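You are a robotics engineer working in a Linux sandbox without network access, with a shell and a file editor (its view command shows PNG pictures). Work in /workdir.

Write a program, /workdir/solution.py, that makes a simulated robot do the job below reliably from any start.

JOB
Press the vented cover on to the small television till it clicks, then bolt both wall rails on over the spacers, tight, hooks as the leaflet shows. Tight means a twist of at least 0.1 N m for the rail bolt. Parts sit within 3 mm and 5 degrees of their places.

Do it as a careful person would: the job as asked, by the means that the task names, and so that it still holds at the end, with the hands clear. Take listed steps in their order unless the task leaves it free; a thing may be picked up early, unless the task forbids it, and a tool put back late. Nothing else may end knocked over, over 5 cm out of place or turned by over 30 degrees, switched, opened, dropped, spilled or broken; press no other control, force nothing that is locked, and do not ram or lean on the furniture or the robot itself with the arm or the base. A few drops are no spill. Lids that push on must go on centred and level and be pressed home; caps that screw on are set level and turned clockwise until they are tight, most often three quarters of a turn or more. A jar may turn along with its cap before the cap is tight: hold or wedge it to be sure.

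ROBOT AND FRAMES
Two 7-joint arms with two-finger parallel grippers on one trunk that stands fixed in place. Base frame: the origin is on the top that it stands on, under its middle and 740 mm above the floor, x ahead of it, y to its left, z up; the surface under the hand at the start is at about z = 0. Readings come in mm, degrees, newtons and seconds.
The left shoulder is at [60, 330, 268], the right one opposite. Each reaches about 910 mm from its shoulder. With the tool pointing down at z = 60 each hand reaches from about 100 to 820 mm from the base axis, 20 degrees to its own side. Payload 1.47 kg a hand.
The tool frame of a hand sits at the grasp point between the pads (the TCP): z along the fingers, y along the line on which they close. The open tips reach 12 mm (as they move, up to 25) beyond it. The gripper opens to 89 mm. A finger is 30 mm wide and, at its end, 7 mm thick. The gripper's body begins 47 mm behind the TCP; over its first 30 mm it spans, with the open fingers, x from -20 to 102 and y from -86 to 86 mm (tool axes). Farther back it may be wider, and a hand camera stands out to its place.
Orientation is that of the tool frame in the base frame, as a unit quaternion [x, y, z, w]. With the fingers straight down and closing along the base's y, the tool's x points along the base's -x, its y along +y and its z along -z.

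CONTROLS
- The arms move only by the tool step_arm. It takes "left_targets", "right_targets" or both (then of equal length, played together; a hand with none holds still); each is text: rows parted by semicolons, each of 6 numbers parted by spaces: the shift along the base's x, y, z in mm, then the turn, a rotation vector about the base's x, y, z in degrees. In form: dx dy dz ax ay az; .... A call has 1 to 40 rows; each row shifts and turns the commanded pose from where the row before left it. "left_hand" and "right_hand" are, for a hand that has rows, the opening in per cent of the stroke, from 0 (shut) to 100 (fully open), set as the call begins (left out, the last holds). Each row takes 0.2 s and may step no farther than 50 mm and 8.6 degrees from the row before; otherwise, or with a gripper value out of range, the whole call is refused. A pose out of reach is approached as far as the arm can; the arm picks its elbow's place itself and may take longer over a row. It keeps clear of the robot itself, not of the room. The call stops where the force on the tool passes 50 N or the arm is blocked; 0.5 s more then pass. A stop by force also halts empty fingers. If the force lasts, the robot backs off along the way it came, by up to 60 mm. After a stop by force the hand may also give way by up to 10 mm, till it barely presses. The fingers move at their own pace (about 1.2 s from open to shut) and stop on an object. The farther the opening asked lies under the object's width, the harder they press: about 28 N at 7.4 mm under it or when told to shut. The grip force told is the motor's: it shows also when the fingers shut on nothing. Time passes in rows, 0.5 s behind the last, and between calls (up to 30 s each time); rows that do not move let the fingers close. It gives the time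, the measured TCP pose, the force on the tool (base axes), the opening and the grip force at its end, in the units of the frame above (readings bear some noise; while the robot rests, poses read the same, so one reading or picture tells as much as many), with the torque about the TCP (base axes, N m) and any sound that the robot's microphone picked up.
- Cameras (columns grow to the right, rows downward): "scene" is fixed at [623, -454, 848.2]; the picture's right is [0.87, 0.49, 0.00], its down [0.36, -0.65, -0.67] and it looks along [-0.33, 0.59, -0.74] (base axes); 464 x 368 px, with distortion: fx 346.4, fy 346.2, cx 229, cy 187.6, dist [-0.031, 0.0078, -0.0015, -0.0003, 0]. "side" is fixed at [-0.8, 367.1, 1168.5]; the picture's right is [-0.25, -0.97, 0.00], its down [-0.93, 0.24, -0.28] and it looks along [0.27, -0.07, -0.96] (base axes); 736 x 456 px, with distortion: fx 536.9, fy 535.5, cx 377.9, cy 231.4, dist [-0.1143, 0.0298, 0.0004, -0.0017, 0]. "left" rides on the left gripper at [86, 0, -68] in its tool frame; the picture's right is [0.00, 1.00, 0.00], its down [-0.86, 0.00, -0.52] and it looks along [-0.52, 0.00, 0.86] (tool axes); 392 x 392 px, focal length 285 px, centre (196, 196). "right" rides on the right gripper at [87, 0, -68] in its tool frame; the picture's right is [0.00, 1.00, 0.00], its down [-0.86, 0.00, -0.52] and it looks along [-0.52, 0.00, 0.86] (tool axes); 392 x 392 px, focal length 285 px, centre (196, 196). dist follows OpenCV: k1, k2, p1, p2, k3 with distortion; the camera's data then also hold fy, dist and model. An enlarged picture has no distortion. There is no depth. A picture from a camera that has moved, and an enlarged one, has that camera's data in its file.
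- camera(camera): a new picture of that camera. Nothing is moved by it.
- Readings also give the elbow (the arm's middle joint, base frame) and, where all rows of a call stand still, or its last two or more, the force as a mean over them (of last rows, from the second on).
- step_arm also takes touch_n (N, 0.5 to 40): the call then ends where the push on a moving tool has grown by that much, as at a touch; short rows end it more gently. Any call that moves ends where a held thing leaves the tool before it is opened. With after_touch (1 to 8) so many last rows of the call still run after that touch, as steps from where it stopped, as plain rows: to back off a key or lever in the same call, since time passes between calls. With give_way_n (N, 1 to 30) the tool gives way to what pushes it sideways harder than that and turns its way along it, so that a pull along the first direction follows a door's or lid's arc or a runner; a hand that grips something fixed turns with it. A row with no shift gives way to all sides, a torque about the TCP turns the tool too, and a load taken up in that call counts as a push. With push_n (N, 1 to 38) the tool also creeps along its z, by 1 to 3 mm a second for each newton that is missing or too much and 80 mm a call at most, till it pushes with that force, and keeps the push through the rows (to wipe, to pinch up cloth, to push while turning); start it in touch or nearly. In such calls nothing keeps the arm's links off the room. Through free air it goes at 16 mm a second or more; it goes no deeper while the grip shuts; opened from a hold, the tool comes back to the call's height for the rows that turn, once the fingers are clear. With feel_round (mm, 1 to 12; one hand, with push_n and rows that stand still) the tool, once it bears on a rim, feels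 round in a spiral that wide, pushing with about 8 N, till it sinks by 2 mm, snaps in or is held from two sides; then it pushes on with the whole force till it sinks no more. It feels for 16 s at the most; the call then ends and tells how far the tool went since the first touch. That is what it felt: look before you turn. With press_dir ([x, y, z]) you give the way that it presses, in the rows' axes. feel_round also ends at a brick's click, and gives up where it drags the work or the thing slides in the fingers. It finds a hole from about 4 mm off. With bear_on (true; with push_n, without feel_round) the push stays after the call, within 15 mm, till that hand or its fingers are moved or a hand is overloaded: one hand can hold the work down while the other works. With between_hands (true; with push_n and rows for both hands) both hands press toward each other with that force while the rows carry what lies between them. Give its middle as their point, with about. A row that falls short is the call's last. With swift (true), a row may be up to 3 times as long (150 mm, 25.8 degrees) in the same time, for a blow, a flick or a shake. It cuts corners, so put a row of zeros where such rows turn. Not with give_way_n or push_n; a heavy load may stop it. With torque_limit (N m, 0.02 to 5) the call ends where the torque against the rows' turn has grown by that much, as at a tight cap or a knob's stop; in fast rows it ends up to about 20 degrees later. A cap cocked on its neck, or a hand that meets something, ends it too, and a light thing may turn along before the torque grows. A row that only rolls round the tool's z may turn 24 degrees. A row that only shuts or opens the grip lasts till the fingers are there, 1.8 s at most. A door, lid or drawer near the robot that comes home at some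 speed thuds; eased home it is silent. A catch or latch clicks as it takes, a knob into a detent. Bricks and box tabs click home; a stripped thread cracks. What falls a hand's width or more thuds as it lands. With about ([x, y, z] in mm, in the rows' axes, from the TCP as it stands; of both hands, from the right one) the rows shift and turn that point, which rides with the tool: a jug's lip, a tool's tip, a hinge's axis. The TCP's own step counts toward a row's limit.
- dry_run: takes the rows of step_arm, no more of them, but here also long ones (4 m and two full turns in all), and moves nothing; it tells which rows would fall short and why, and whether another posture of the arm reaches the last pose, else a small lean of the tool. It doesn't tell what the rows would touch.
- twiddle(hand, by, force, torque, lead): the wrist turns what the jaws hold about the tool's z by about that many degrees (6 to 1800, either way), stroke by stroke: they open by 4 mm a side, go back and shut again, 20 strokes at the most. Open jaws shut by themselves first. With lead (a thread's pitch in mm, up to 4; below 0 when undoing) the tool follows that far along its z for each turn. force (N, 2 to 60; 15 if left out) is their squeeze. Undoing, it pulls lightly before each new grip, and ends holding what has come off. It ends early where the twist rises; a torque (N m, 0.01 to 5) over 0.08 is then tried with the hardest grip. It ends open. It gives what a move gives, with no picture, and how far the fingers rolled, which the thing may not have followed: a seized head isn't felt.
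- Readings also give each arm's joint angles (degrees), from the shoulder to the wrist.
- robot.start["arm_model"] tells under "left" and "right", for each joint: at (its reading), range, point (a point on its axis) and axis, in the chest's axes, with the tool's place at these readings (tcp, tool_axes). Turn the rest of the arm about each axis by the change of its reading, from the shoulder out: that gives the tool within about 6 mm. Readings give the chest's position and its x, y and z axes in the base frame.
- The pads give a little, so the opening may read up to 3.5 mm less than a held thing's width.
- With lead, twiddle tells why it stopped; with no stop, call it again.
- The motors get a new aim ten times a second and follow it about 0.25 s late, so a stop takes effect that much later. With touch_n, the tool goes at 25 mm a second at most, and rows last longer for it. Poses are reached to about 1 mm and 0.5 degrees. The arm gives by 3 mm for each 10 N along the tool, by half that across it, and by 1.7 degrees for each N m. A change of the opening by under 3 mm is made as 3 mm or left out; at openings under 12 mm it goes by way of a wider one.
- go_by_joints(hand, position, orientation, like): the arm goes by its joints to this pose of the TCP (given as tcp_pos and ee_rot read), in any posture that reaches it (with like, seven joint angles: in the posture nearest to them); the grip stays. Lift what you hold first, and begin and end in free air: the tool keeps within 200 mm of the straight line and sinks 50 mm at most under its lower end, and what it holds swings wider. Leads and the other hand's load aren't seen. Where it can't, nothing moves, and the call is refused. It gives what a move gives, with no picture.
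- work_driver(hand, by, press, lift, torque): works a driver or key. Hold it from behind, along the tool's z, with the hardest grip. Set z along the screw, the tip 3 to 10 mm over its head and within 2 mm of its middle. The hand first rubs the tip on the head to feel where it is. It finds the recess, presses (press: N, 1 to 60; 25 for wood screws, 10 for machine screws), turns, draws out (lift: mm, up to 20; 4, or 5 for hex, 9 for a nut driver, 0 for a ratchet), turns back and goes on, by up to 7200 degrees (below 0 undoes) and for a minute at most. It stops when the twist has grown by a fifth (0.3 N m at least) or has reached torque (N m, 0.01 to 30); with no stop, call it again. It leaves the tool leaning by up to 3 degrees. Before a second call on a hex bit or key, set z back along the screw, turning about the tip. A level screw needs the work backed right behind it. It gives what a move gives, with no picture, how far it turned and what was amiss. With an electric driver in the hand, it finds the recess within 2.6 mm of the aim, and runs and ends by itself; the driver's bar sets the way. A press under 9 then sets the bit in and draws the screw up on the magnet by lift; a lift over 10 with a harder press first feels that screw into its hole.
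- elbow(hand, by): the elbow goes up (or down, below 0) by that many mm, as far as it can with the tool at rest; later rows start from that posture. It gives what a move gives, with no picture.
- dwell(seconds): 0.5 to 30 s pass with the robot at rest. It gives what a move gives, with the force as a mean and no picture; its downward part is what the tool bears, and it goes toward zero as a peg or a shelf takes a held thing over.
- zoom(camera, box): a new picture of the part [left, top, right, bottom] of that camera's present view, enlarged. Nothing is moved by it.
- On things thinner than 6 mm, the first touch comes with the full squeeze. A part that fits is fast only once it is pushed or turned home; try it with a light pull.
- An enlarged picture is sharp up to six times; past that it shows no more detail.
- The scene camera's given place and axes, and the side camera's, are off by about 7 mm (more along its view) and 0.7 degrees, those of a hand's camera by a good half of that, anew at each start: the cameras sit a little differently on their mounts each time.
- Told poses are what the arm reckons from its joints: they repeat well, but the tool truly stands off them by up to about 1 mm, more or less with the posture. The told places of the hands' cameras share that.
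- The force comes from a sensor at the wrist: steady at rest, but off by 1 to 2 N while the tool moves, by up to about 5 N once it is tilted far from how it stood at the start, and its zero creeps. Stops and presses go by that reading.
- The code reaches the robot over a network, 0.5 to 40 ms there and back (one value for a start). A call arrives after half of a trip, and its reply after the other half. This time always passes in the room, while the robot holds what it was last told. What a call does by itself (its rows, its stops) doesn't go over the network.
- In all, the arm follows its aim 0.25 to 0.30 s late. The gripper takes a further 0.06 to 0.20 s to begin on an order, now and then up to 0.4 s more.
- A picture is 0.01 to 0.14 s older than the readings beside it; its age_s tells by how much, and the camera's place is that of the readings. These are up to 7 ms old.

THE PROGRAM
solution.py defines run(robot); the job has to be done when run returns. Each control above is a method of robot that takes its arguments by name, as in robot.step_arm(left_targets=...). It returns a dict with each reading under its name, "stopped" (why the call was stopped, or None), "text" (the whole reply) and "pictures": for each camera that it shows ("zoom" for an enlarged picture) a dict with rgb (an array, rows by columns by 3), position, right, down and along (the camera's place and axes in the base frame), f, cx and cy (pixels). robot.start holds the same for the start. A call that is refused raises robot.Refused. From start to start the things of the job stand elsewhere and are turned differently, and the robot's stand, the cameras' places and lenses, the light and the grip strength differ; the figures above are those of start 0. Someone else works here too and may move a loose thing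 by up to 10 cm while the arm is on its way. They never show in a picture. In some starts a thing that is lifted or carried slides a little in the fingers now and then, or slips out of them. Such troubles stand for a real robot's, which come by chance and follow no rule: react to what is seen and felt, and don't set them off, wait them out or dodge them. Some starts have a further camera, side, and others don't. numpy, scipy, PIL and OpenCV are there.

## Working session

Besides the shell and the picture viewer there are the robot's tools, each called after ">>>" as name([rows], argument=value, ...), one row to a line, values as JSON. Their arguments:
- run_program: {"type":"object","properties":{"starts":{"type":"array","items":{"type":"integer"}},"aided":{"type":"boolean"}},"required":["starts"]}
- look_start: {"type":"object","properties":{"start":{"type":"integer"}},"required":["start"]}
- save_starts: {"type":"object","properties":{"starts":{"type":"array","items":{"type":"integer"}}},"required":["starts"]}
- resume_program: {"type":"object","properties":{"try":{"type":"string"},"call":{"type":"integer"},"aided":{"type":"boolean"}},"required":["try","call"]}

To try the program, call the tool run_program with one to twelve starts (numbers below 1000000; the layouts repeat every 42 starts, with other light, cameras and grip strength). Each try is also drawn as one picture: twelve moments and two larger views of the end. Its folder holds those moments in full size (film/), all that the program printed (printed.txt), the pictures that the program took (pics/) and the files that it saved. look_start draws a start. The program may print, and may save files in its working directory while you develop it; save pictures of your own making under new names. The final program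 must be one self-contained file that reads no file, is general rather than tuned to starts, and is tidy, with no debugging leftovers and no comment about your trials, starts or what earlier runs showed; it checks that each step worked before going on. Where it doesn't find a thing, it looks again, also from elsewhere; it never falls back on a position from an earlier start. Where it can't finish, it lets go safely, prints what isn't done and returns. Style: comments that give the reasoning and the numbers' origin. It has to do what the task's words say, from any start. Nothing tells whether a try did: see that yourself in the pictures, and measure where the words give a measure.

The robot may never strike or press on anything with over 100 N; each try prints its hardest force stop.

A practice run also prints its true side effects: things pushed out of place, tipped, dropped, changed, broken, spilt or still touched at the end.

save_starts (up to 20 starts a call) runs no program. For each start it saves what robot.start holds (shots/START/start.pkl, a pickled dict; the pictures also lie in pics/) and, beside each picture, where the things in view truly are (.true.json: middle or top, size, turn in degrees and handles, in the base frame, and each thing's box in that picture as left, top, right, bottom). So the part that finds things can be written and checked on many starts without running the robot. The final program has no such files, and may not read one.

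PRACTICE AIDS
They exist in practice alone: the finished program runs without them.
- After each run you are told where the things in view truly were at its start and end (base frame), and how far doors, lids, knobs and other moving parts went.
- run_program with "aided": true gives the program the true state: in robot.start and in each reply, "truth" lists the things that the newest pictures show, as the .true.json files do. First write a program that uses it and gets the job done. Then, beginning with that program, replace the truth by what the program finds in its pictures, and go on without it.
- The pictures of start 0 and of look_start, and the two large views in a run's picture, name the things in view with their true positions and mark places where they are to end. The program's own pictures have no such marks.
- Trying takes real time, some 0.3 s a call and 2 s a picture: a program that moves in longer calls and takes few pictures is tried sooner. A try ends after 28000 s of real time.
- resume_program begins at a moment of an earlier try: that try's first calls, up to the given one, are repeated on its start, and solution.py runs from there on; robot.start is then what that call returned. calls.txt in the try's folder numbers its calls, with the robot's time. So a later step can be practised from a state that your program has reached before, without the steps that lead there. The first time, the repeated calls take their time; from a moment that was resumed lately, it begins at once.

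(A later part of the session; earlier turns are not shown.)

View /workdir/v/a.png

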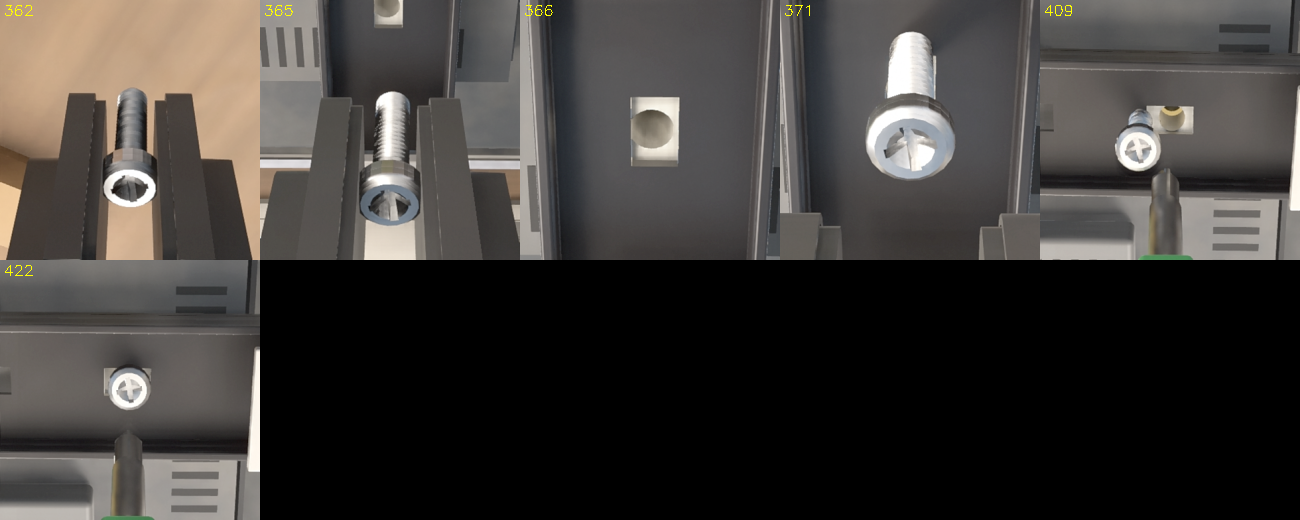

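```bash
cd /workdir && python3 final.py && cp solution.py final_1850.py && diff final_1635.py final_1850.py
```

```text
[] 2286 lines
33a34,37
> class BadGrip(Trouble):
>     """A part has to be set down and taken anew."""
> 
> 
396a401
>         self.sure = False               # whether it was seen to keep that pose since it last stood on something
1285a1291
>         self.misses = [0] * 4           # how often the slot at each boss did not show
1500a1507
> ALONG_PADS = 13.0       # how far a small part can slide along pads 30 mm wide and still be held
1807c1814
<     def measure_grip(self, arm, lifted=True):
---
>     def measure_grip(self, arm, lifted=True, spans=None):
1810,1812c1817,1819
<         Till it is lifted its height is known, and the picture tells how far along the pads it is.
<         From then on it can slide down and tip. One picture cannot tell that from a slide along the
<         pads, which its weight does not cause.
---
>         While it stands its height is known, and the picture tells how far along the pads it is.
>         Once lifted it is most likely to slide down and tip. A slide along the pads would look the
>         same but for the part's size in the picture.
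1826d1832
<         spans = [0, 0.5, 10, 0, 8, 0] if lifted else [2.5, 0.5, 0, 0, 0, 0]
1828c1834,1836
<             spans = [0, 0, 14, 0, 0, 0] if lifted else [3, 0, 0, 0, 0, 0]
---
>             spans = spans or ([0, 0, 14, 0, 0, 0] if lifted else [3, 0, 0, 0, 0, 0])
>         else:
>             spans = spans or ([0, 0.5, 10, 0, 8, 0] if lifted else [2.5, 0.5, 0, 0, 0, 0])
1832c1840,1844
<             pose, agreement = close_by if close_by[1] > agreement - 0.1 else (pose, agreement)
---
>             if close_by[1] > agreement - 0.1:
>                 pose, agreement = close_by
>             elif arm.held.small:
>                 anywhere = fit(shot, outline, shot.tool * pad, [ALONG_PADS, *spans[1:]], grain)
>                 pose, agreement = anywhere if anywhere[1] > agreement + 0.1 else (pose, agreement)
1837a1850,1856
>         arm.sure = agreement > 0.5 and (not lifted or arm.sure and not slid)
> 
>     def measure_standing(self, arm, z):
>         """Measure how far a part has slid along the pads and rocked, now that it stands at height z."""
>         arm.grip = arm.pose.inverse() * Pose([*arm.load.p[:2], z], arm.load.R)
>         slide = [ALONG_PADS, 0.5] if arm.held.small else [0, 0]     # the driver only rocks
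>         self.measure_grip(arm, lifted=False, spans=[*slide, 0, 0, 8, 0])
1843,1844c1862
<             self.set_down(arm)
<             raise Trouble("the part sat in the fingers so that it could not be brought to its place")
---
>             raise BadGrip("the part sits in the fingers so that it cannot be brought to its place")
1928a1947,1948
>             if arm.load.p[2] > mouth[2] - 10:   # it stands beside the hole, so the next try can aim better
>                 self.measure_standing(arm, mouth[2])
1960,1961c1980,1981
<     def sight(self, arm, boss, reach=6.0):
<         """The level shift from where the mark at a boss ought to be to where this camera sees it.
---
>     def sight(self, arm, *bosses, reach=6.0):
>         """The level shift from where the first mark that shows ought to be to where this camera sees it.
1965,1968c1985,1988
<         place = self.find_mark(arm, boss, reach=reach)
<         if place is None:
<             raise Shifted("the television is not where it was")
<         return place - self.mark(boss)
---
>         for boss in bosses:
>             if (place := self.find_mark(arm, boss, reach=reach)) is not None:
>                 return place - self.mark(boss)
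>         raise Shifted("the television is not where it was")
2025,2026c2045
<             self.set_down(arm)
<             raise Trouble("the spacer had slid too far up the fingers")
---
>             raise BadGrip("the spacer has slid too far up the fingers")
2053c2072
<         # Held 45 mm aside, the rail leaves the spacer under the camera in view.
---
>         # Held 45 mm aside, the rail leaves the spacer under the camera in view, unless the hand leans.
2058c2077,2078
<         aim = seat.shifted(self.sight(arm, near if abs(y) < 0.55 * depth else far))     # the view spans 0.69
---
>         in_view = [near, far] if abs(y) < 0.55 * depth else [far]       # the view spans 0.69
>         aim = seat.shifted(self.sight(arm, *in_view))
2095a2116,2147
>     def restore_rail(self, boss):
>         """Lay a rail anew if, with the set measured again, its slot still does not show at a boss."""
>         bosses = (0, 1) if boss < 2 else (2, 3)
>         if self.misses[boss] > 2 and all(self.stages[b] == "rail" for b in bosses):     # no bolt is in it yet
>             self.empty_hands()
>             seat = self.seat("rail", *bosses)
>             rail = min((t for t in self.room.things if t.kind == "rail"), key=lambda t: norm(t.pose.p - seat.p))
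>             rail.fitted, rail.on_set, self.misses[boss] = False, True, 0
>             for b in bosses:
>                 self.stages[b] = "spacer"
>         if self.stages[boss] == "spacer":
>             self.fit_rail(*bosses)
> 
>     def insert_bolt(self, arm, seat, over_slot):
>         """Lower a bolt through its slot; gives how far over its seat it has stopped."""
>         self.hold_at(arm, over_slot, 21)
>         height = self.lower(arm, seat, 1, 2.5, lowest=4)    # its thread is a hard stop: let it fall the rest
>         if 11 < height < 16:    # the spacer stops it at 15, the rail's floor at 17
>             self.hold_at(arm, seat, height + 0.5, within=0.3)
>             height = self.lower(arm, seat, 1, 2.5, lowest=4)
>         return height
> 
>     def gauge_bolt(self, arm, floor):
>         """Stand a bolt on the rail's floor to find out for sure how it sits in the fingers."""
>         arm.rise(max(1, floor.p[2] + 14 - arm.load.p[2]), stride=3)     # clear even if it has slid by 10
>         self.hold_at(arm, floor, 14)
>         self.lower(arm, floor, 1, 2.5, lowest=-30)
>         self.measure_standing(arm, floor.p[2])
>         if arm.fingertips() - floor.p[2] < 10:      # they would land on the rail with it barely in the bore
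>             raise BadGrip("the bolt has slid too far up the fingers")
>         arm.rise(6, stride=2)
> 
2096a2149
>         self.restore_rail(boss)
2104a2158
>             self.misses[boss] += 1
2109,2116c2163,2170
<         self.hold_at(arm, seat.shifted(0.7 * ((slot - bore) @ place.R[:, 1]) * place.R[:, 1]), 21)
<         height = self.lower(arm, seat, 1, 2.5, lowest=4)    # its thread is a hard stop: let it fall the rest
<         # The spacer stops it at 15, the rail's floor at 17. Under 11 it is in the bore, and only the
<         # fingers have landed: it drops once let go.
<         if 11 < height < 16:
<             self.hold_at(arm, seat, height + 0.5, within=0.3)
<             height = self.lower(arm, seat, 1, 2.5, lowest=4)
<         if height > 11:
---
>         over_slot = seat.shifted(0.7 * ((slot - bore) @ place.R[:, 1]) * place.R[:, 1])
>         if not arm.sure or (height := self.insert_bolt(arm, seat, over_slot)) > 6.5:
>             # The floor is whole from 6 to 30 mm inward of the hole.
>             self.gauge_bolt(arm, over_slot.shifted(17 * UP - 18 * np.sign(BOSSES[boss, 0]) * place.R[:, 0]))
>             height = self.insert_bolt(arm, seat, over_slot)
>         if height > 11:     # under that it is in the bore and only the fingers have landed: it drops once let go
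>             if not arm.sure:    # feeling round far from the hole would drag the rail
>                 raise BadGrip("the bolt cannot be made out in the fingers")
2120c2174
<                 raise Trouble("the bolt does not go into its hole")
---
>                 raise BadGrip("the bolt does not go into its hole")
2152c2206
<     def put_driver_back(self):
---
>     def empty_hands(self):
2173c2227
<                     if arm.held and attempt % 3 == 2:
---
>                     if arm.held and (attempt % 3 == 2 or isinstance(reason, BadGrip)):
2190a2245,2246
>         with suppress(Exception):
>             self.persist(self.empty_hands)
2192,2194d2247
<             with suppress(Exception):
<                 if arm.held:
<                     self.set_down(arm)
2220c2273
<         steps += [("put the driver back", self.put_driver_back)]
---
>         steps += [("put the driver back", self.empty_hands)]
```

>>> run_program(starts=[442,443,444,445,446,447,448,449,450,451,452,453])

```text
start 442: the program ran to its end; ended at 540 s after 402 calls; force stops 0; side effects: none; picture: runs/070_start442/film.png
truly, at the start (base frame, mm): rail spacer middle [381.0, 578.0, 7.0], turned 61.0 degrees; rail spacer middle [449.0, 606.0, 7.0], turned 134.0 degrees; rail spacer middle [476.0, 484.0, 7.0], turned 13.0 degrees; short wall rail middle [311.0, -70.0, 13.0], turned -87.0 degrees; short wall rail middle [332.0, -141.0, 13.0], turned 86.0 degrees; vented cover middle [235.0, 673.0, 19.0], turned 132.0 degrees; rail bolt middle [180.0, -75.0, 13.0], turned 17.0 degrees; rail bolt middle [234.0, -270.0, 13.0], turned 78.0 degrees; electric cross screwdriver middle [558.0, -136.0, 159.0], turned -72.0 degrees; small television middle [357.0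, 210.0, 33.0], turned -90.0 degrees; way bar (green end pushed in: it drives in; red: o middle [554.0, -137.0, 108.0], slid to 5.0 (shut -5.0, open 5.0); leaflet middle [631.0, 210.0, 133.0], turned -90.0 degrees; tool block middle [559.0, -135.0, 35.0], turned -72.0 degrees; cross screwdriver middle [554.0, 601.0, 15.0], turned -88.0 degrees
truly, at the end (base frame, mm): rail spacer middle [400.0, 160.0, 62.0], turned 1.0 degrees; rail spacer middle [301.0, 160.0, 62.0], turned 102.0 degrees; rail spacer middle [300.0, 260.0, 62.0], turned -102.0 degrees; short wall rail middle [351.0, 260.0, 82.0], turned -90.0 degrees; short wall rail middle [349.0, 160.0, 82.0], turned -90.0 degrees; vented cover middle [350.0, 210.0, 56.0], turned -90.0 degrees; rail bolt middle [300.0, 160.0, 62.0], turned -10.0 degrees
truly, parts that move: way bar (green end pushed in: it drives in; red: o slides from -5 (shut) to 5 (open) mm: 5 at the start, 5 to 5 on the way, 5 at the end; electric cross screwdriver shaft turns from 0 (shut) to 360 (open) degrees: 0 at the start, -7650.4 to 0 on the way, -7650.4 at the end
Done: the cover is on and both rails are bolted tight.

start 443: the program ran to its end; ended at 697 s after 521 calls; force stops 0; side effects: none; picture: runs/070_start443/film.png
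truly, at the start (base frame, mm): rail spacer middle [365.0, 583.0, 7.0], turned -2.0 degrees; rail spacer middle [355.0, 499.0, 7.0], turned -40.0 degrees; rail spacer middle [304.0, 489.0, 7.0], turned 1.0 degrees; rail spacer middle [134.0, 268.0, 7.0], turned -28.0 degrees; short wall rail middle [421.0, -252.0, 13.0], turned -3.0 degrees; short wall rail middle [265.0, -293.0, 13.0], turned 73.0 degrees; vented cover middle [106.0, 578.0, 19.0], turned 105.0 degrees; rail bolt middle [173.0, -73.0, 13.0], turned -107.0 degrees; rail bolt middle [58.0, -49.0, 13.0], turned 14.0 degrees; rail bolt middle [122.0, -146.0, 13.0], turned 55.0 degrees; rail bolt middle [440.0, -118.0, 13.0], turned 6.0 degrees; electric cross screwdriver middle [531.0, -126.0, 159.0], turned -121.0 degrees; way bar (green end pushed in: it drives in; red: o middle [527.0, -123.0, 108.0], slid to 5.0 (shut -5.0, open 5.0); small television middle [357.0, 210.0, 33.0], turned -90.0 degrees; cross screwdriver middle [543.0, 574.0, 15.0], turned -60.0 degrees; electric cross screwdriver shaft middle [531.0, -126.0, 55.0], turned to 0.0 degrees (shut 0.0, open 360.0)
truly, at the end (base frame, mm): rail spacer middle [299.0, 160.0, 62.0], turned -92.0 degrees; rail spacer middle [400.0, 159.0, 62.0], turned -100.0 degrees; rail spacer middle [301.0, 259.0, 62.0], turned -43.0 degrees; rail spacer middle [400.0, 259.0, 62.0], turned -28.0 degrees; short wall rail middle [350.0, 260.0, 82.0], turned -90.0 degrees; short wall rail middle [351.0, 159.0, 82.0], turned -90.0 degrees; vented cover middle [350.0, 210.0, 56.0], turned -90.0 degrees
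truly, parts that move: way bar (green end pushed in: it drives in; red: o slides from -5 (shut) to 5 (open) mm: 5 at the start, 5 to 5 on the way, 5 at the end; electric cross screwdriver shaft turns from 0 (shut) to 360 (open) degrees: 0 at the start, -7612.3 to 0 on the way, -7612.3 at the end
Done: the cover is on and both rails are bolted tight.

start 444: the program ran to its end; ended at 556 s after 399 calls; force stops 0; side effects: none; picture: runs/070_start444/film.png
truly, at the start (base frame, mm): rail spacer middle [388.0, 563.0, 7.0], turned 20.0 degrees; rail spacer middle [289.0, 717.0, 7.0], turned 137.0 degrees; rail spacer middle [383.0, 485.0, 7.0], turned -127.0 degrees; rail spacer middle [385.0, 432.0, 7.0], turned 9.0 degrees; short wall rail middle [285.0, -134.0, 13.0], turned -88.0 degrees; short wall rail middle [270.0, -205.0, 13.0], turned 87.0 degrees; vented cover middle [143.0, 500.0, 19.0], turned 93.0 degrees; electric cross screwdriver middle [506.0, -166.0, 159.0], turned -112.0 degrees; way bar (green end pushed in: it drives in; red: o middle [502.0, -165.0, 108.0], slid to 5.0 (shut -5.0, open 5.0); coin middle [120.0, 942.0, 209.0], turned -90.0 degrees; leaflet middle [581.0, 160.0, 133.0], turned -90.0 degrees; electric cross screwdriver shaft middle [507.0, -167.0, 55.0], turned to 0.0 degrees (shut 0.0, open 360.0); tool block middle [507.0, -167.0, 35.0], turned -112.0 degrees; small television middle [307.0, 160.0, 33.0], turned -90.0 degrees
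truly, at the end (base frame, mm): rail spacer middle [351.0, 110.0, 62.0], turned 36.0 degrees; rail spacer middle [250.0, 110.0, 62.0], turned 48.0 degrees; rail spacer middle [251.0, 210.0, 62.0], turned -38.0 degrees; rail spacer middle [350.0, 210.0, 62.0], turned 24.0 degrees; short wall rail middle [300.0, 110.0, 82.0], turned -90.0 degrees; short wall rail middle [302.0, 209.0, 82.0], turned -90.0 degrees; vented cover middle [300.0, 160.0, 56.0], turned -90.0 degrees; coin middle [120.0, 942.0, 209.0], turned -90.0 degrees
truly, parts that move: way bar (green end pushed in: it drives in; red: o slides from -5 (shut) to 5 (open) mm: 5 at the start, 5 to 5 on the way, 5 at the end; electric cross screwdriver shaft turns from 0 (shut) to 360 (open) degrees: 0 at the start, -7682.7 to 0 on the way, -7682.7 at the end
Done: the cover is on and both rails are bolted tight.

start 445: the program ran to its end; ended at 579 s after 428 calls; force stops 0; side effects: none; picture: runs/070_start445/film.png
truly, at the start (base frame, mm): rail spacer middle [404.0, 398.0, 7.0], turned 7.0 degrees; rail spacer middle [362.0, 335.0, 7.0], turned -15.0 degrees; rail spacer middle [424.0, 219.0, 7.0], turned -119.0 degrees; rail spacer middle [397.0, 142.0, 7.0], turned 156.0 degrees; short wall rail middle [68.0, -595.0, 13.0], turned -72.0 degrees; short wall rail middle [285.0, -474.0, 13.0], turned -91.0 degrees; vented cover middle [241.0, 215.0, 19.0], turned -79.0 degrees; rail bolt middle [97.0, -425.0, 13.0], turned 175.0 degrees; rail bolt middle [275.0, -411.0, 13.0], turned 20.0 degrees; rail bolt middle [462.0, -571.0, 13.0], turned 44.0 degrees; rail bolt middle [210.0, -645.0, 13.0], turned 97.0 degrees; leaflet middle [581.0, -140.0, 133.0],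 turned -90.0 degrees; small television middle [307.0, -140.0, 33.0], turned -90.0 degrees; cross screwdriver middle [502.0, 224.0, 15.0], turned -88.0 degrees; electric cross screwdriver middle [484.0, -456.0, 159.0], turned -52.0 degrees
truly, at the end (base frame, mm): rail spacer middle [350.0, -91.0, 62.0], turned -64.0 degrees; rail spacer middle [250.0, -90.0, 62.0], turned -45.0 degrees; rail spacer middle [250.0, -191.0, 62.0], turned -163.0 degrees; rail spacer middle [351.0, -191.0, 62.0], turned 156.0 degrees; short wall rail middle [300.0, -191.0, 82.0], turned -90.0 degrees; short wall rail middle [300.0, -90.0, 82.0], turned -90.0 degrees; vented cover middle [300.0, -140.0, 56.0], turned -90.0 degrees; rail bolt middle [350.0, -90.0, 62.0], turned 180.0 degrees; rail bolt middle [250.0, -90.0, 62.0], turned -39.0 degrees; rail bolt middle [250.0, -190.0, 62.0], turned 59.0 degrees; rail bolt middle [350.0, -190.0, 62.0], turned 155.0 degrees
truly, parts that move: way bar (green end pushed in: it drives in; red: o slides from -5 (shut) to 5 (open) mm: 5 at the start, 5 to 5 on the way, 5 at the end; electric cross screwdriver shaft turns from 0 (shut) to 360 (open) degrees: 0 at the start, -7687.9 to 0 on the way, -7687.9 at the end
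Done: the cover is on and both rails are bolted tight.

start 446: the program ran to its end; ended at 562 s after 408 calls; force stops 0; side effects: none; picture: runs/070_start446/film.png
truly, at the start (base frame, mm): rail spacer middle [433.0, 377.0, 7.0], turned -143.0 degrees; rail spacer middle [448.0, 279.0, 7.0], turned 154.0 degrees; rail spacer middle [474.0, 483.0, 7.0], turned 35.0 degrees; rail spacer middle [93.0, 121.0, 7.0], turned 95.0 degrees; short wall rail middle [295.0, -286.0, 13.0], turned -84.0 degrees; short wall rail middle [451.0, -467.0, 13.0], turned 28.0 degrees; vented cover middle [294.0, 391.0, 19.0], turned -93.0 degrees; rail bolt middle [228.0, -454.0, 13.0], turned -39.0 degrees; rail bolt middle [319.0, -508.0, 13.0], turned -76.0 degrees; rail bolt middle [181.0, -409.0, 13.0], turned -167.0 degrees; rail bolt middle [287.0, -370.0, 13.0], turned -131.0 degrees; electric cross screwdriver middle [604.0, -311.0, 159.0], turned -67.0 degrees; way bar (green end pushed in: it drives in; red: o middle [600.0, -313.0, 108.0], slid to 5.0 (shut -5.0, open 5.0); electric cross screwdriver shaft middle [605.0, -311.0, 55.0], turned to 0.0 degrees (shut 0.0, open 360.0); small television middle [357.0, 10.0, 33.0], turned -90.0 degrees; tool block middle [605.0, -311.0, 35.0], turned -67.0 degrees
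truly, at the end (base frame, mm): rail spacer middle [300.0, 60.0, 62.0], turned 138.0 degrees; rail spacer middle [299.0, -41.0, 62.0], turned 109.0 degrees; rail spacer middle [400.0, 60.0, 62.0], turned 7.0 degrees; rail spacer middle [400.0, -41.0, 62.0], turned 88.0 degrees; short wall rail middle [349.0, 60.0, 82.0], turned -89.0 degrees; short wall rail middle [350.0, -41.0, 82.0], turned -90.0 degrees; vented cover middle [350.0, 10.0, 56.0], turned -90.0 degrees; rail bolt middle [400.0, -40.0, 62.0], turned -91.0 degrees; rail bolt middle [300.0, -40.0, 62.0], turned -32.0 degrees; rail bolt middle [400.0, 60.0, 62.0], turned 148.0 degrees; rail bolt middle [300.0, 60.0, 62.0], turned 172.0 degrees
truly, parts that move: way bar (green end pushed in: it drives in; red: o slides from -5 (shut) to 5 (open) mm: 5 at the start, 5 to 5 on the way, 5 at the end; electric cross screwdriver shaft turns from 0 (shut) to 360 (open) degrees: 0 at the start, -7690 to 0 on the way, -7690 at the end
Done: the cover is on and both rails are bolted tight.

start 447: the program ran to its end; ended at 630 s after 464 calls; force stops 0; side effects: none; picture: runs/070_start447/film.png
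truly, at the start (base frame, mm): rail spacer middle [364.0, 415.0, 7.0], turned 23.0 degrees; rail spacer middle [312.0, 419.0, 7.0], turned 47.0 degrees; rail spacer middle [176.0, 304.0, 7.0], turned 9.0 degrees; rail spacer middle [465.0, 462.0, 7.0], turned -85.0 degrees; short wall rail middle [151.0, -209.0, 13.0], turned -103.0 degrees; short wall rail middle [296.0, -405.0, 13.0], turned 118.0 degrees; vented cover middle [239.0, 542.0, 19.0], turned -175.0 degrees; rail bolt middle [313.0, -244.0, 13.0], turned -108.0 degrees; rail bolt middle [484.0, -232.0, 13.0], turned -104.0 degrees; rail bolt middle [281.0, -183.0, 13.0], turned 127.0 degrees; rail bolt middle [520.0, -160.0, 13.0], turned 46.0 degrees; electric cross screwdriver middle [549.0, -249.0, 159.0], turned -92.0 degrees; way bar (green end pushed in: it drives in; red: o middle [545.0, -249.0, 108.0], slid to 5.0 (shut -5.0, open 5.0); small television middle [357.0, 110.0, 33.0], turned -90.0 degrees; electric cross screwdriver shaft middle [550.0, -249.0, 55.0], turned to 0.0 degrees (shut 0.0, open 360.0); cross screwdriver middle [537.0, 503.0, 15.0], turned -97.0 degrees
truly, at the end (base frame, mm): rail spacer middle [401.0, 60.0, 62.0], turned -38.0 degrees; rail spacer middle [300.0, 160.0, 62.0], turned -13.0 degrees; rail spacer middle [400.0, 159.0, 62.0], turned -52.0 degrees; rail spacer middle [300.0, 59.0, 62.0], turned 81.0 degrees; short wall rail middle [350.0, 60.0, 82.0], turned -90.0 degrees; short wall rail middle [351.0, 160.0, 82.0], turned -90.0 degrees; vented cover middle [350.0, 110.0, 56.0], turned -90.0 degrees; rail bolt middle [300.0, 160.0, 62.0], turned -62.0 degrees; rail bolt middle [300.0, 60.0, 62.0], turned -163.0 degrees; rail bolt middle [400.0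, 160.0, 62.0], turned 156.0 degrees; rail bolt middle [400.0, 60.0, 62.0], turned 46.0 degrees; coin middle [120.0, 902.0, 209.0], turned -90.0 degrees
truly, parts that move: way bar (green end pushed in: it drives in; red: o slides from -5 (shut) to 5 (open) mm: 5 at the start, 5 to 5 on the way, 5 at the end; electric cross screwdriver shaft turns from 0 (shut) to 360 (open) degrees: 0 at the start, -7771.9 to 0 on the way, -7771.9 at the end
Done: the cover is on and both rails are bolted tight.

start 448: the program ran to its end; ended at 579 s after 416 calls; force stops 0; side effects: none; picture: runs/070_start448/film.png
truly, at the start (base frame, mm): rail spacer middle [607.0, 555.0, 7.0], turned -40.0 degrees; rail spacer middle [490.0, 463.0, 7.0], turned 10.0 degrees; rail spacer middle [97.0, 205.0, 7.0], turned 134.0 degrees; rail spacer middle [402.0, 378.0, 7.0], turned 74.0 degrees; short wall rail middle [96.0, -19.0, 13.0], turned -178.0 degrees; short wall rail middle [255.0, -260.0, 13.0], turned 92.0 degrees; vented cover middle [207.0, 498.0, 19.0], turned 37.0 degrees; rail bolt middle [445.0, -206.0, 13.0], turned 99.0 degrees; rail bolt middle [361.0, -216.0, 13.0], turned -62.0 degrees; rail bolt middle [278.0, -169.0, 13.0], turned 75.0 degrees; rail bolt middle [410.0, -198.0, 13.0], turned -97.0 degrees; small television middle [357.0, 110.0, 33.0], turned -90.0 degrees; leaflet middle [631.0, 110.0, 133.0], turned -90.0 degrees; cross screwdriver middle [559.0, 489.0, 15.0], turned -91.0 degrees; electric cross screwdriver middle [556.0, -246.0, 159.0], turned -89.0 degrees; way bar (green end pushed in: it drives in; red: o middle [551.0, -246.0, 108.0], slid to 5.0 (shut -5.0, open 5.0)
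truly, at the end (base frame, mm): rail spacer middle [300.0, 61.0, 62.0], turned -129.0 degrees; rail spacer middle [400.0, 60.0, 62.0], turned -47.0 degrees; rail spacer middle [400.0, 159.0, 62.0], turned 169.0 degrees; rail spacer middle [300.0, 160.0, 62.0], turned 60.0 degrees; short wall rail middle [350.0, 61.0, 82.0], turned -90.0 degrees; short wall rail middle [351.0, 160.0, 82.0], turned -90.0 degrees; vented cover middle [350.0, 110.0, 56.0], turned -90.0 degrees; rail bolt middle [300.0, 60.0, 62.0], turned 10.0 degrees; rail bolt middle [300.0, 160.0, 62.0], turned -59.0 degrees; rail bolt middle [400.0, 160.0, 62.0], turned 74.0 degrees; coin middle [170.0, 892.0, 209.0], turned -90.0 degrees; coin middle [120.0, 902.0, 209.0], turned -90.0 degrees
truly, parts that move: way bar (green end pushed in: it drives in; red: o slides from -5 (shut) to 5 (open) mm: 5 at the start, 5 to 5 on the way, 5 at the end; electric cross screwdriver shaft turns from 0 (shut) to 360 (open) degrees: 0 at the start, -7673.1 to 0 on the way, -7673.1 at the end
Done: the cover is on and both rails are bolted tight.

start 449: the program ran to its end; ended at 618 s after 445 calls; force stops 0; side effects: none; picture: runs/070_start449/film.png
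truly, at the start (base frame, mm): rail spacer middle [295.0, 497.0, 7.0], turned 128.0 degrees; rail spacer middle [479.0, 673.0, 7.0], turned 31.0 degrees; rail spacer middle [249.0, 439.0, 7.0], turned -10.0 degrees; rail spacer middle [266.0, 543.0, 7.0], turned -80.0 degrees; short wall rail middle [180.0, -119.0, 13.0], turned -99.0 degrees; short wall rail middle [262.0, -193.0, 13.0], turned 91.0 degrees; vented cover middle [106.0, 528.0, 19.0], turned -175.0 degrees; rail bolt middle [401.0, -204.0, 13.0], turned -26.0 degrees; rail bolt middle [100.0, 57.0, 13.0], turned -102.0 degrees; rail bolt middle [75.0, -227.0, 13.0], turned 44.0 degrees; rail bolt middle [402.0, -261.0, 13.0], turned 49.0 degrees; electric cross screwdriver middle [494.0, -151.0, 159.0], turned -91.0 degrees; way bar (green end pushed in: it drives in; red: o middle [489.0, -151.0, 108.0], slid to 5.0 (shut -5.0, open 5.0); leaflet middle [581.0, 160.0, 133.0], turned -90.0 degrees; electric cross screwdriver shaft middle [494.0, -151.0, 55.0], turned to 0.0 degrees (shut 0.0, open 360.0); tool block middle [495.0, -151.0, 35.0], turned -91.0 degrees
truly, at the end (base frame, mm): rail spacer middle [250.0, 211.0, 62.0], turned 68.0 degrees; rail spacer middle [251.0, 111.0, 62.0], turned -35.0 degrees; rail spacer middle [351.0, 210.0, 62.0], turned -10.0 degrees; rail spacer middle [350.0, 110.0, 62.0], turned -156.0 degrees; short wall rail middle [301.0, 211.0, 82.0], turned -90.0 degrees; short wall rail middle [302.0, 111.0, 82.0], turned -91.0 degrees; vented cover middle [300.0, 161.0, 56.0], turned -90.0 degrees; rail bolt middle [250.0, 211.0, 62.0], turned -161.0 degrees
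truly, parts that move: way bar (green end pushed in: it drives in; red: o slides from -5 (shut) to 5 (open) mm: 5 at the start, 5 to 5 on the way, 5 at the end; electric cross screwdriver shaft turns from 0 (shut) to 360 (open) degrees: 0 at the start, -7668.8 to 0 on the way, -7668.8 at the end
Done: the cover is on and both rails are bolted tight.

start 450: the program ran to its end; ended at 590 s after 426 calls; force stops 0; side effects: none; picture: runs/070_start450/film.png
truly, at the start (base frame, mm): rail spacer middle [419.0, 634.0, 7.0], turned 128.0 degrees; rail spacer middle [406.0, 731.0, 7.0], turned -121.0 degrees; rail spacer middle [415.0, 488.0, 7.0], turned 27.0 degrees; rail spacer middle [435.0, 541.0, 7.0], turned -87.0 degrees; short wall rail middle [296.0, -86.0, 13.0], turned -89.0 degrees; short wall rail middle [126.0, -153.0, 13.0], turned -160.0 degrees; vented cover middle [216.0, 637.0, 19.0], turned 99.0 degrees; rail bolt middle [268.0, -299.0, 13.0], turned 116.0 degrees; rail bolt middle [422.0, -67.0, 13.0], turned -10.0 degrees; rail bolt middle [342.0, -150.0, 13.0], turned -11.0 degrees; coin middle [120.0, 1002.0, 209.0], turned -90.0 degrees; coin middle [170.0, 992.0, 209.0], turned -90.0 degrees; electric cross screwdriver middle [477.0, -190.0, 159.0], turned -57.0 degrees; job card middle [-20.0, 1032.0, 208.0], turned 0.0 degrees; small television middle [357.0, 210.0, 33.0], turned -90.0 degrees; way bar (green end pushed in: it drives in; red: o middle [473.0, -192.0, 108.0], slid to 5.0 (shut -5.0, open 5.0)
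truly, at the end (base frame, mm): rail spacer middle [300.0, 159.0, 62.0], turned 98.0 degrees; rail spacer middle [400.0, 259.0, 62.0], turned -176.0 degrees; rail spacer middle [300.0, 260.0, 62.0], turned -49.0 degrees; rail spacer middle [400.0, 159.0, 62.0], turned 169.0 degrees; short wall rail middle [350.0, 260.0, 82.0], turned -91.0 degrees; short wall rail middle [350.0, 159.0, 82.0], turned -90.0 degrees; vented cover middle [350.0, 210.0, 56.0], turned -90.0 degrees; rail bolt middle [300.0, 160.0, 62.0], turned 15.0 degrees; rail bolt middle [300.0, 260.0, 62.0], turned -67.0 degrees; rail bolt middle [400.0, 160.0, 62.0], turned -118.0 degrees
truly, parts that move: way bar (green end pushed in: it drives in; red: o slides from -5 (shut) to 5 (open) mm: 5 at the start, 5 to 5 on the way, 5 at the end; electric cross screwdriver shaft turns from 0 (shut) to 360 (open) degrees: -0 at the start, -7777.6 to -0 on the way, -7777.6 at the end
Done: the cover is on and both rails are bolted tight.

start 451: the program ran to its end; ended at 612 s after 439 calls; force stops 0; side effects: none; picture: runs/070_start451/film.png
truly, at the start (base frame, mm): rail spacer middle [419.0, 725.0, 7.0], turned -71.0 degrees; rail spacer middle [350.0, 602.0, 7.0], turned 47.0 degrees; rail spacer middle [360.0, 562.0, 7.0], turned 38.0 degrees; rail spacer middle [371.0, 518.0, 7.0], turned -63.0 degrees; short wall rail middle [364.0, -92.0, 13.0], turned -88.0 degrees; short wall rail middle [429.0, -309.0, 13.0], turned 65.0 degrees; vented cover middle [175.0, 580.0, 19.0], turned -4.0 degrees; rail bolt middle [394.0, -143.0, 13.0], turned -116.0 degrees; electric cross screwdriver middle [606.0, -121.0, 159.0], turned -102.0 degrees; way bar (green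 end pushed in: it drives in; red: o middle [602.0, -120.0, 108.0], slid to 5.0 (shut -5.0, open 5.0); small television middle [357.0, 210.0, 33.0], turned -90.0 degrees; leaflet middle [631.0, 210.0, 133.0], turned -90.0 degrees; electric cross screwdriver shaft middle [607.0, -121.0, 55.0], turned to 0.0 degrees (shut 0.0, open 360.0); tool block middle [607.0, -121.0, 35.0], turned -102.0 degrees; cross screwdriver middle [538.0, 562.0, 15.0], turned -77.0 degrees
truly, at the end (base frame, mm): rail spacer middle [300.0, 159.0, 62.0], turned -126.0 degrees; rail spacer middle [401.0, 160.0, 62.0], turned -73.0 degrees; rail spacer middle [300.0, 260.0, 62.0], turned -52.0 degrees; rail spacer middle [400.0, 260.0, 62.0], turned -63.0 degrees; short wall rail middle [350.0, 260.0, 82.0], turned -90.0 degrees; short wall rail middle [351.0, 160.0, 82.0], turned -90.0 degrees; vented cover middle [350.0, 210.0, 56.0], turned -90.0 degrees
truly, parts that move: way bar (green end pushed in: it drives in; red: o slides from -5 (shut) to 5 (open) mm: 5 at the start, 5 to 5 on the way, 5 at the end; electric cross screwdriver shaft turns from 0 (shut) to 360 (open) degrees: 0 at the start, -7793.6 to 0 on the way, -7793.6 at the end
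Done: the cover is on and both rails are bolted tight.

start 452: the program ran to its end; ended at 562 s after 410 calls; force stops 0; side effects: none; picture: runs/070_start452/film.png
truly, at the start (base frame, mm): rail spacer middle [367.0, 527.0, 7.0], turned -120.0 degrees; rail spacer middle [284.0, 522.0, 7.0], turned -53.0 degrees; rail spacer middle [139.0, 236.0, 7.0], turned 13.0 degrees; rail spacer middle [418.0, 346.0, 7.0], turned -170.0 degrees; short wall rail middle [333.0, -267.0, 13.0], turned -89.0 degrees; short wall rail middle [299.0, -352.0, 13.0], turned 89.0 degrees; vented cover middle [300.0, 361.0, 19.0], turned -87.0 degrees; rail bolt middle [295.0, -476.0, 13.0], turned -111.0 degrees; rail bolt middle [188.0, -278.0, 13.0], turned -99.0 degrees; rail bolt middle [325.0, -471.0, 13.0], turned 167.0 degrees; rail bolt middle [171.0, -474.0, 13.0], turned -152.0 degrees; electric cross screwdriver middle [508.0, -355.0, 159.0], turned -73.0 degrees; way bar (green end pushed in: it drives in; red: o middle [503.0, -357.0, 108.0], slid to 5.0 (shut -5.0, open 5.0); electric cross screwdriver shaft middle [508.0, -355.0, 55.0], turned to 0.0 degrees (shut 0.0, open 360.0); tool block middle [509.0, -355.0, 35.0], turned -73.0 degrees; small television middle [357.0, 10.0, 33.0], turned -90.0 degrees
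truly, at the end (base frame, mm): rail spacer middle [300.0, 60.0, 62.0], turned -164.0 degrees; rail spacer middle [400.0, 59.0, 62.0], turned -158.0 degrees; rail spacer middle [400.0, -40.0, 62.0], turned 28.0 degrees; rail spacer middle [300.0, -40.0, 62.0], turned 130.0 degrees; short wall rail middle [350.0, 60.0, 82.0], turned -90.0 degrees; short wall rail middle [350.0, -40.0, 82.0], turned -90.0 degrees; vented cover middle [350.0, 10.0, 56.0], turned -90.0 degrees; coin middle [120.0, 802.0, 209.0], turned -90.0 degrees
truly, parts that move: way bar (green end pushed in: it drives in; red: o slides from -5 (shut) to 5 (open) mm: 5 at the start, 5 to 5 on the way, 5 at the end; electric cross screwdriver shaft turns from 0 (shut) to 360 (open) degrees: 0 at the start, -7577 to 0 on the way, -7577 at the end
Done: the cover is on and both rails are bolted tight.

start 453: the program ran to its end; ended at 555 s after 400 calls; force stops 0; side effects: none; picture: runs/070_start453/film.png
truly, at the start (base frame, mm): rail spacer middle [447.0, 200.0, 7.0], turned -123.0 degrees; rail spacer middle [415.0, 109.0, 7.0], turned -19.0 degrees; rail spacer middle [402.0, 267.0, 7.0], turned 109.0 degrees; rail spacer middle [173.0, -30.0, 7.0], turned -81.0 degrees; short wall rail middle [311.0, -480.0, 13.0], turned 101.0 degrees; short wall rail middle [336.0, -562.0, 13.0], turned 89.0 degrees; vented cover middle [225.0, 164.0, 19.0], turned 31.0 degrees; rail bolt middle [518.0, -659.0, 13.0], turned -32.0 degrees; rail bolt middle [394.0, -671.0, 13.0], turned -57.0 degrees; rail bolt middle [179.0, -445.0, 13.0], turned -21.0 degrees; rail bolt middle [161.0, -611.0, 13.0], turned -76.0 degrees; small television middle [357.0, -190.0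, 33.0], turned -90.0 degrees; leaflet middle [628.0, -218.0, 133.0], turned -91.0 degrees; cross screwdriver middle [525.0, 206.0, 15.0], turned -83.0 degrees
truly, at the end (base frame, mm): rail spacer middle [299.0, -241.0, 62.0], turned -108.0 degrees; rail spacer middle [399.0, -240.0, 62.0], turned -79.0 degrees; rail spacer middle [301.0, -141.0, 62.0], turned 125.0 degrees; rail spacer middle [400.0, -140.0, 62.0], turned -141.0 degrees; short wall rail middle [349.0, -240.0, 82.0], turned -90.0 degrees; short wall rail middle [350.0, -141.0, 82.0], turned -90.0 degrees; vented cover middle [350.0, -190.0, 56.0], turned -90.0 degrees; rail bolt middle [300.0, -240.0, 62.0], turned -20.0 degrees; rail bolt middle [400.0, -240.0, 62.0], turned -84.0 degrees; rail bolt middle [300.0, -140.0, 62.0], turned 60.0 degrees
truly, parts that move: way bar (green end pushed in: it drives in; red: o slides from -5 (shut) to 5 (open) mm: 5 at the start, 5 to 5 on the way, 5 at the end; electric cross screwdriver shaft turns from 0 (shut) to 360 (open) degrees: 0 at the start, -8556.5 to 0 on the way, -8556.5 at the end
Done: the cover is on and both rails are bolted tight.
```

```bash
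cd /workdir && cmp solution.py final_1850.py && echo same && ls runs | tail -15 && for s in 443 447 449 451; do echo == $s; cat runs/070_start$s/printed.txt | tail -20; done
```

```text
same
069_start438
069_start440
069_start441
070_start442
070_start443
070_start444
070_start445
070_start446
070_start447
070_start448
070_start449
070_start450
070_start451
070_start452
070_start453
== 443
Done: the cover is on and both rails are bolted tight.
== 447
Done: the cover is on and both rails are bolted tight.
== 449
Done: the cover is on and both rails are bolted tight.
== 451
Done: the cover is on and both rails are bolted tight.
```

```bash
cd /workdir && ls runs/070_start443 && head -30 runs/070_start443/calls.txt | cut -c1-220; cat /tmp/m3.py
```

```text
calls.txt
film
film.png
pics
printed.txt
solution.py
1 1.0 s step_arm
2 1.9 s step_arm
3 5.6 s go_by_joints
4 8.9 s go_by_joints
5 8.9 s zoom
6 8.9 s zoom
7 10.7 s go_by_joints
8 12.2 s go_by_joints
9 14.4 s go_by_joints
10 16.6 s go_by_joints
11 16.6 s zoom
12 18.4 s go_by_joints
13 19.5 s go_by_joints
14 19.5 s zoom
15 20.5 s go_by_joints
16 21.8 s go_by_joints
17 21.8 s zoom
18 24.1 s go_by_joints
19 24.1 s zoom
20 25.5 s go_by_joints
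21 25.5 s zoom
22 27.7 s go_by_joints
23 27.7 s zoom
24 29.5 s go_by_joints
25 29.6 s zoom
26 31.7 s go_by_joints
27 31.7 s zoom
28 37.6 s go_by_joints
29 40.1 s go_by_joints
30 41.9 s go_by_joints
import sys,cv2,numpy as np,os
run=sys.argv[1]; cols=int(sys.argv[2]); S=int(sys.argv[3]); ims=[]
for a in sys.argv[4:]:
    n=int(a.rstrip('p')); rd=lambda k:cv2.imread(f'{run}/pics/{k:03d}_zoom.png')
    im=np.vstack([np.hstack([rd(n),rd(n+1)]),np.hstack([rd(n+2),rd(n+3)])]) if a.endswith('p') else rd(n)
    im=cv2.resize(im,(S,S),interpolation=cv2.INTER_AREA); im=(255*(im/255.)**0.7).astype(np.uint8)
    cv2.putText(im,a,(3,15),0,0.5,(0,255,255),1); ims.append(im)
while len(ims)%cols: ims.append(np.zeros_like(ims[0]))
cv2.imwrite('v/a.png',np.vstack([np.hstack(ims[i:i+cols]) for i in range(0,len(ims),cols)]))
```

```bash
cd /workdir && python3 - <<'E'
import itertools
for s in range(442,454):
    L=[l.split() for l in open(f'runs/070_start{s}/calls.txt')]
    names=[l[3] for l in L if len(l)>3]
    from collections import Counter
    c=Counter(names)
    wd=[(l[0],l[1]) for l in L if len(l)>3 and l[3]=='work_driver']
    print(s,len(L),L[-1][1],dict(c))
    print('    wd',wd)
E
```

```text
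442 402 539.5 {'step_arm': 165, 'go_by_joints': 84, 'zoom': 137, 'dry_run': 12, 'work_driver': 4}
    wd [('365', '428.6'), ('373', '459.7'), ('381', '489.0'), ('390', '521.3')]
443 521 696.9 {'step_arm': 222, 'go_by_joints': 103, 'zoom': 176, 'dry_run': 16, 'work_driver': 4}
    wd [('483', '583.5'), ('492', '612.8'), ('500', '643.8'), ('508', '675.7')]
444 399 555.9 {'step_arm': 170, 'go_by_joints': 84, 'zoom': 129, 'dry_run': 12, 'work_driver': 4}
    wd [('359', '439.1'), ('369', '471.6'), ('377', '502.3'), ('386', '536.3')]
445 428 579.0 {'step_arm': 184, 'go_by_joints': 84, 'zoom': 143, 'dry_run': 13, 'work_driver': 4}
    wd [('386', '463.1'), ('396', '494.7'), ('404', '524.0'), ('414', '558.9')]
446 408 561.9 {'step_arm': 186, 'go_by_joints': 75, 'zoom': 131, 'dry_run': 12, 'work_driver': 4}
    wd [('368', '444.1'), ('376', '476.4'), ('387', '510.4'), ('395', '540.5')]
447 464 630.4 {'step_arm': 215, 'go_by_joints': 79, 'zoom': 152, 'dry_run': 14, 'work_driver': 4}
    wd [('423', '509.9'), ('431', '545.1'), ('439', '576.3'), ('447', '605.1')]
448 416 579.0 {'step_arm': 184, 'go_by_joints': 77, 'zoom': 139, 'dry_run': 12, 'work_driver': 4}
    wd [('375', '462.1'), ('385', '496.2'), ('395', '527.1'), ('403', '558.2')]
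449 445 618.2 {'step_arm': 202, 'go_by_joints': 95, 'zoom': 131, 'dry_run': 13, 'work_driver': 4}
    wd [('404', '496.9'), ('412', '532.4'), ('420', '561.0'), ('428', '589.6')]
450 426 589.5 {'step_arm': 190, 'go_by_joints': 86, 'zoom': 133, 'dry_run': 13, 'work_driver': 4}
    wd [('387', '469.4'), ('395', '500.0'), ('403', '531.7'), ('411', '560.8')]
451 439 612.3 {'step_arm': 178, 'go_by_joints': 92, 'zoom': 153, 'dry_run': 12, 'work_driver': 4}
    wd [('398', '488.4'), ('406', '518.5'), ('414', '551.7'), ('424', '586.0')]
452 410 562.3 {'step_arm': 189, 'go_by_joints': 76, 'zoom': 129, 'dry_run': 12, 'work_driver': 4}
    wd [('370', '444.1'), ('380', '477.5'), ('388', '510.1'), ('396', '542.4')]
453 400 554.7 {'step_arm': 171, 'go_by_joints': 77, 'zoom': 136, 'dry_run': 12, 'work_driver': 4}
    wd [('361', '423.8'), ('369', '453.7'), ('377', '482.2'), ('385', '514.0')]
```

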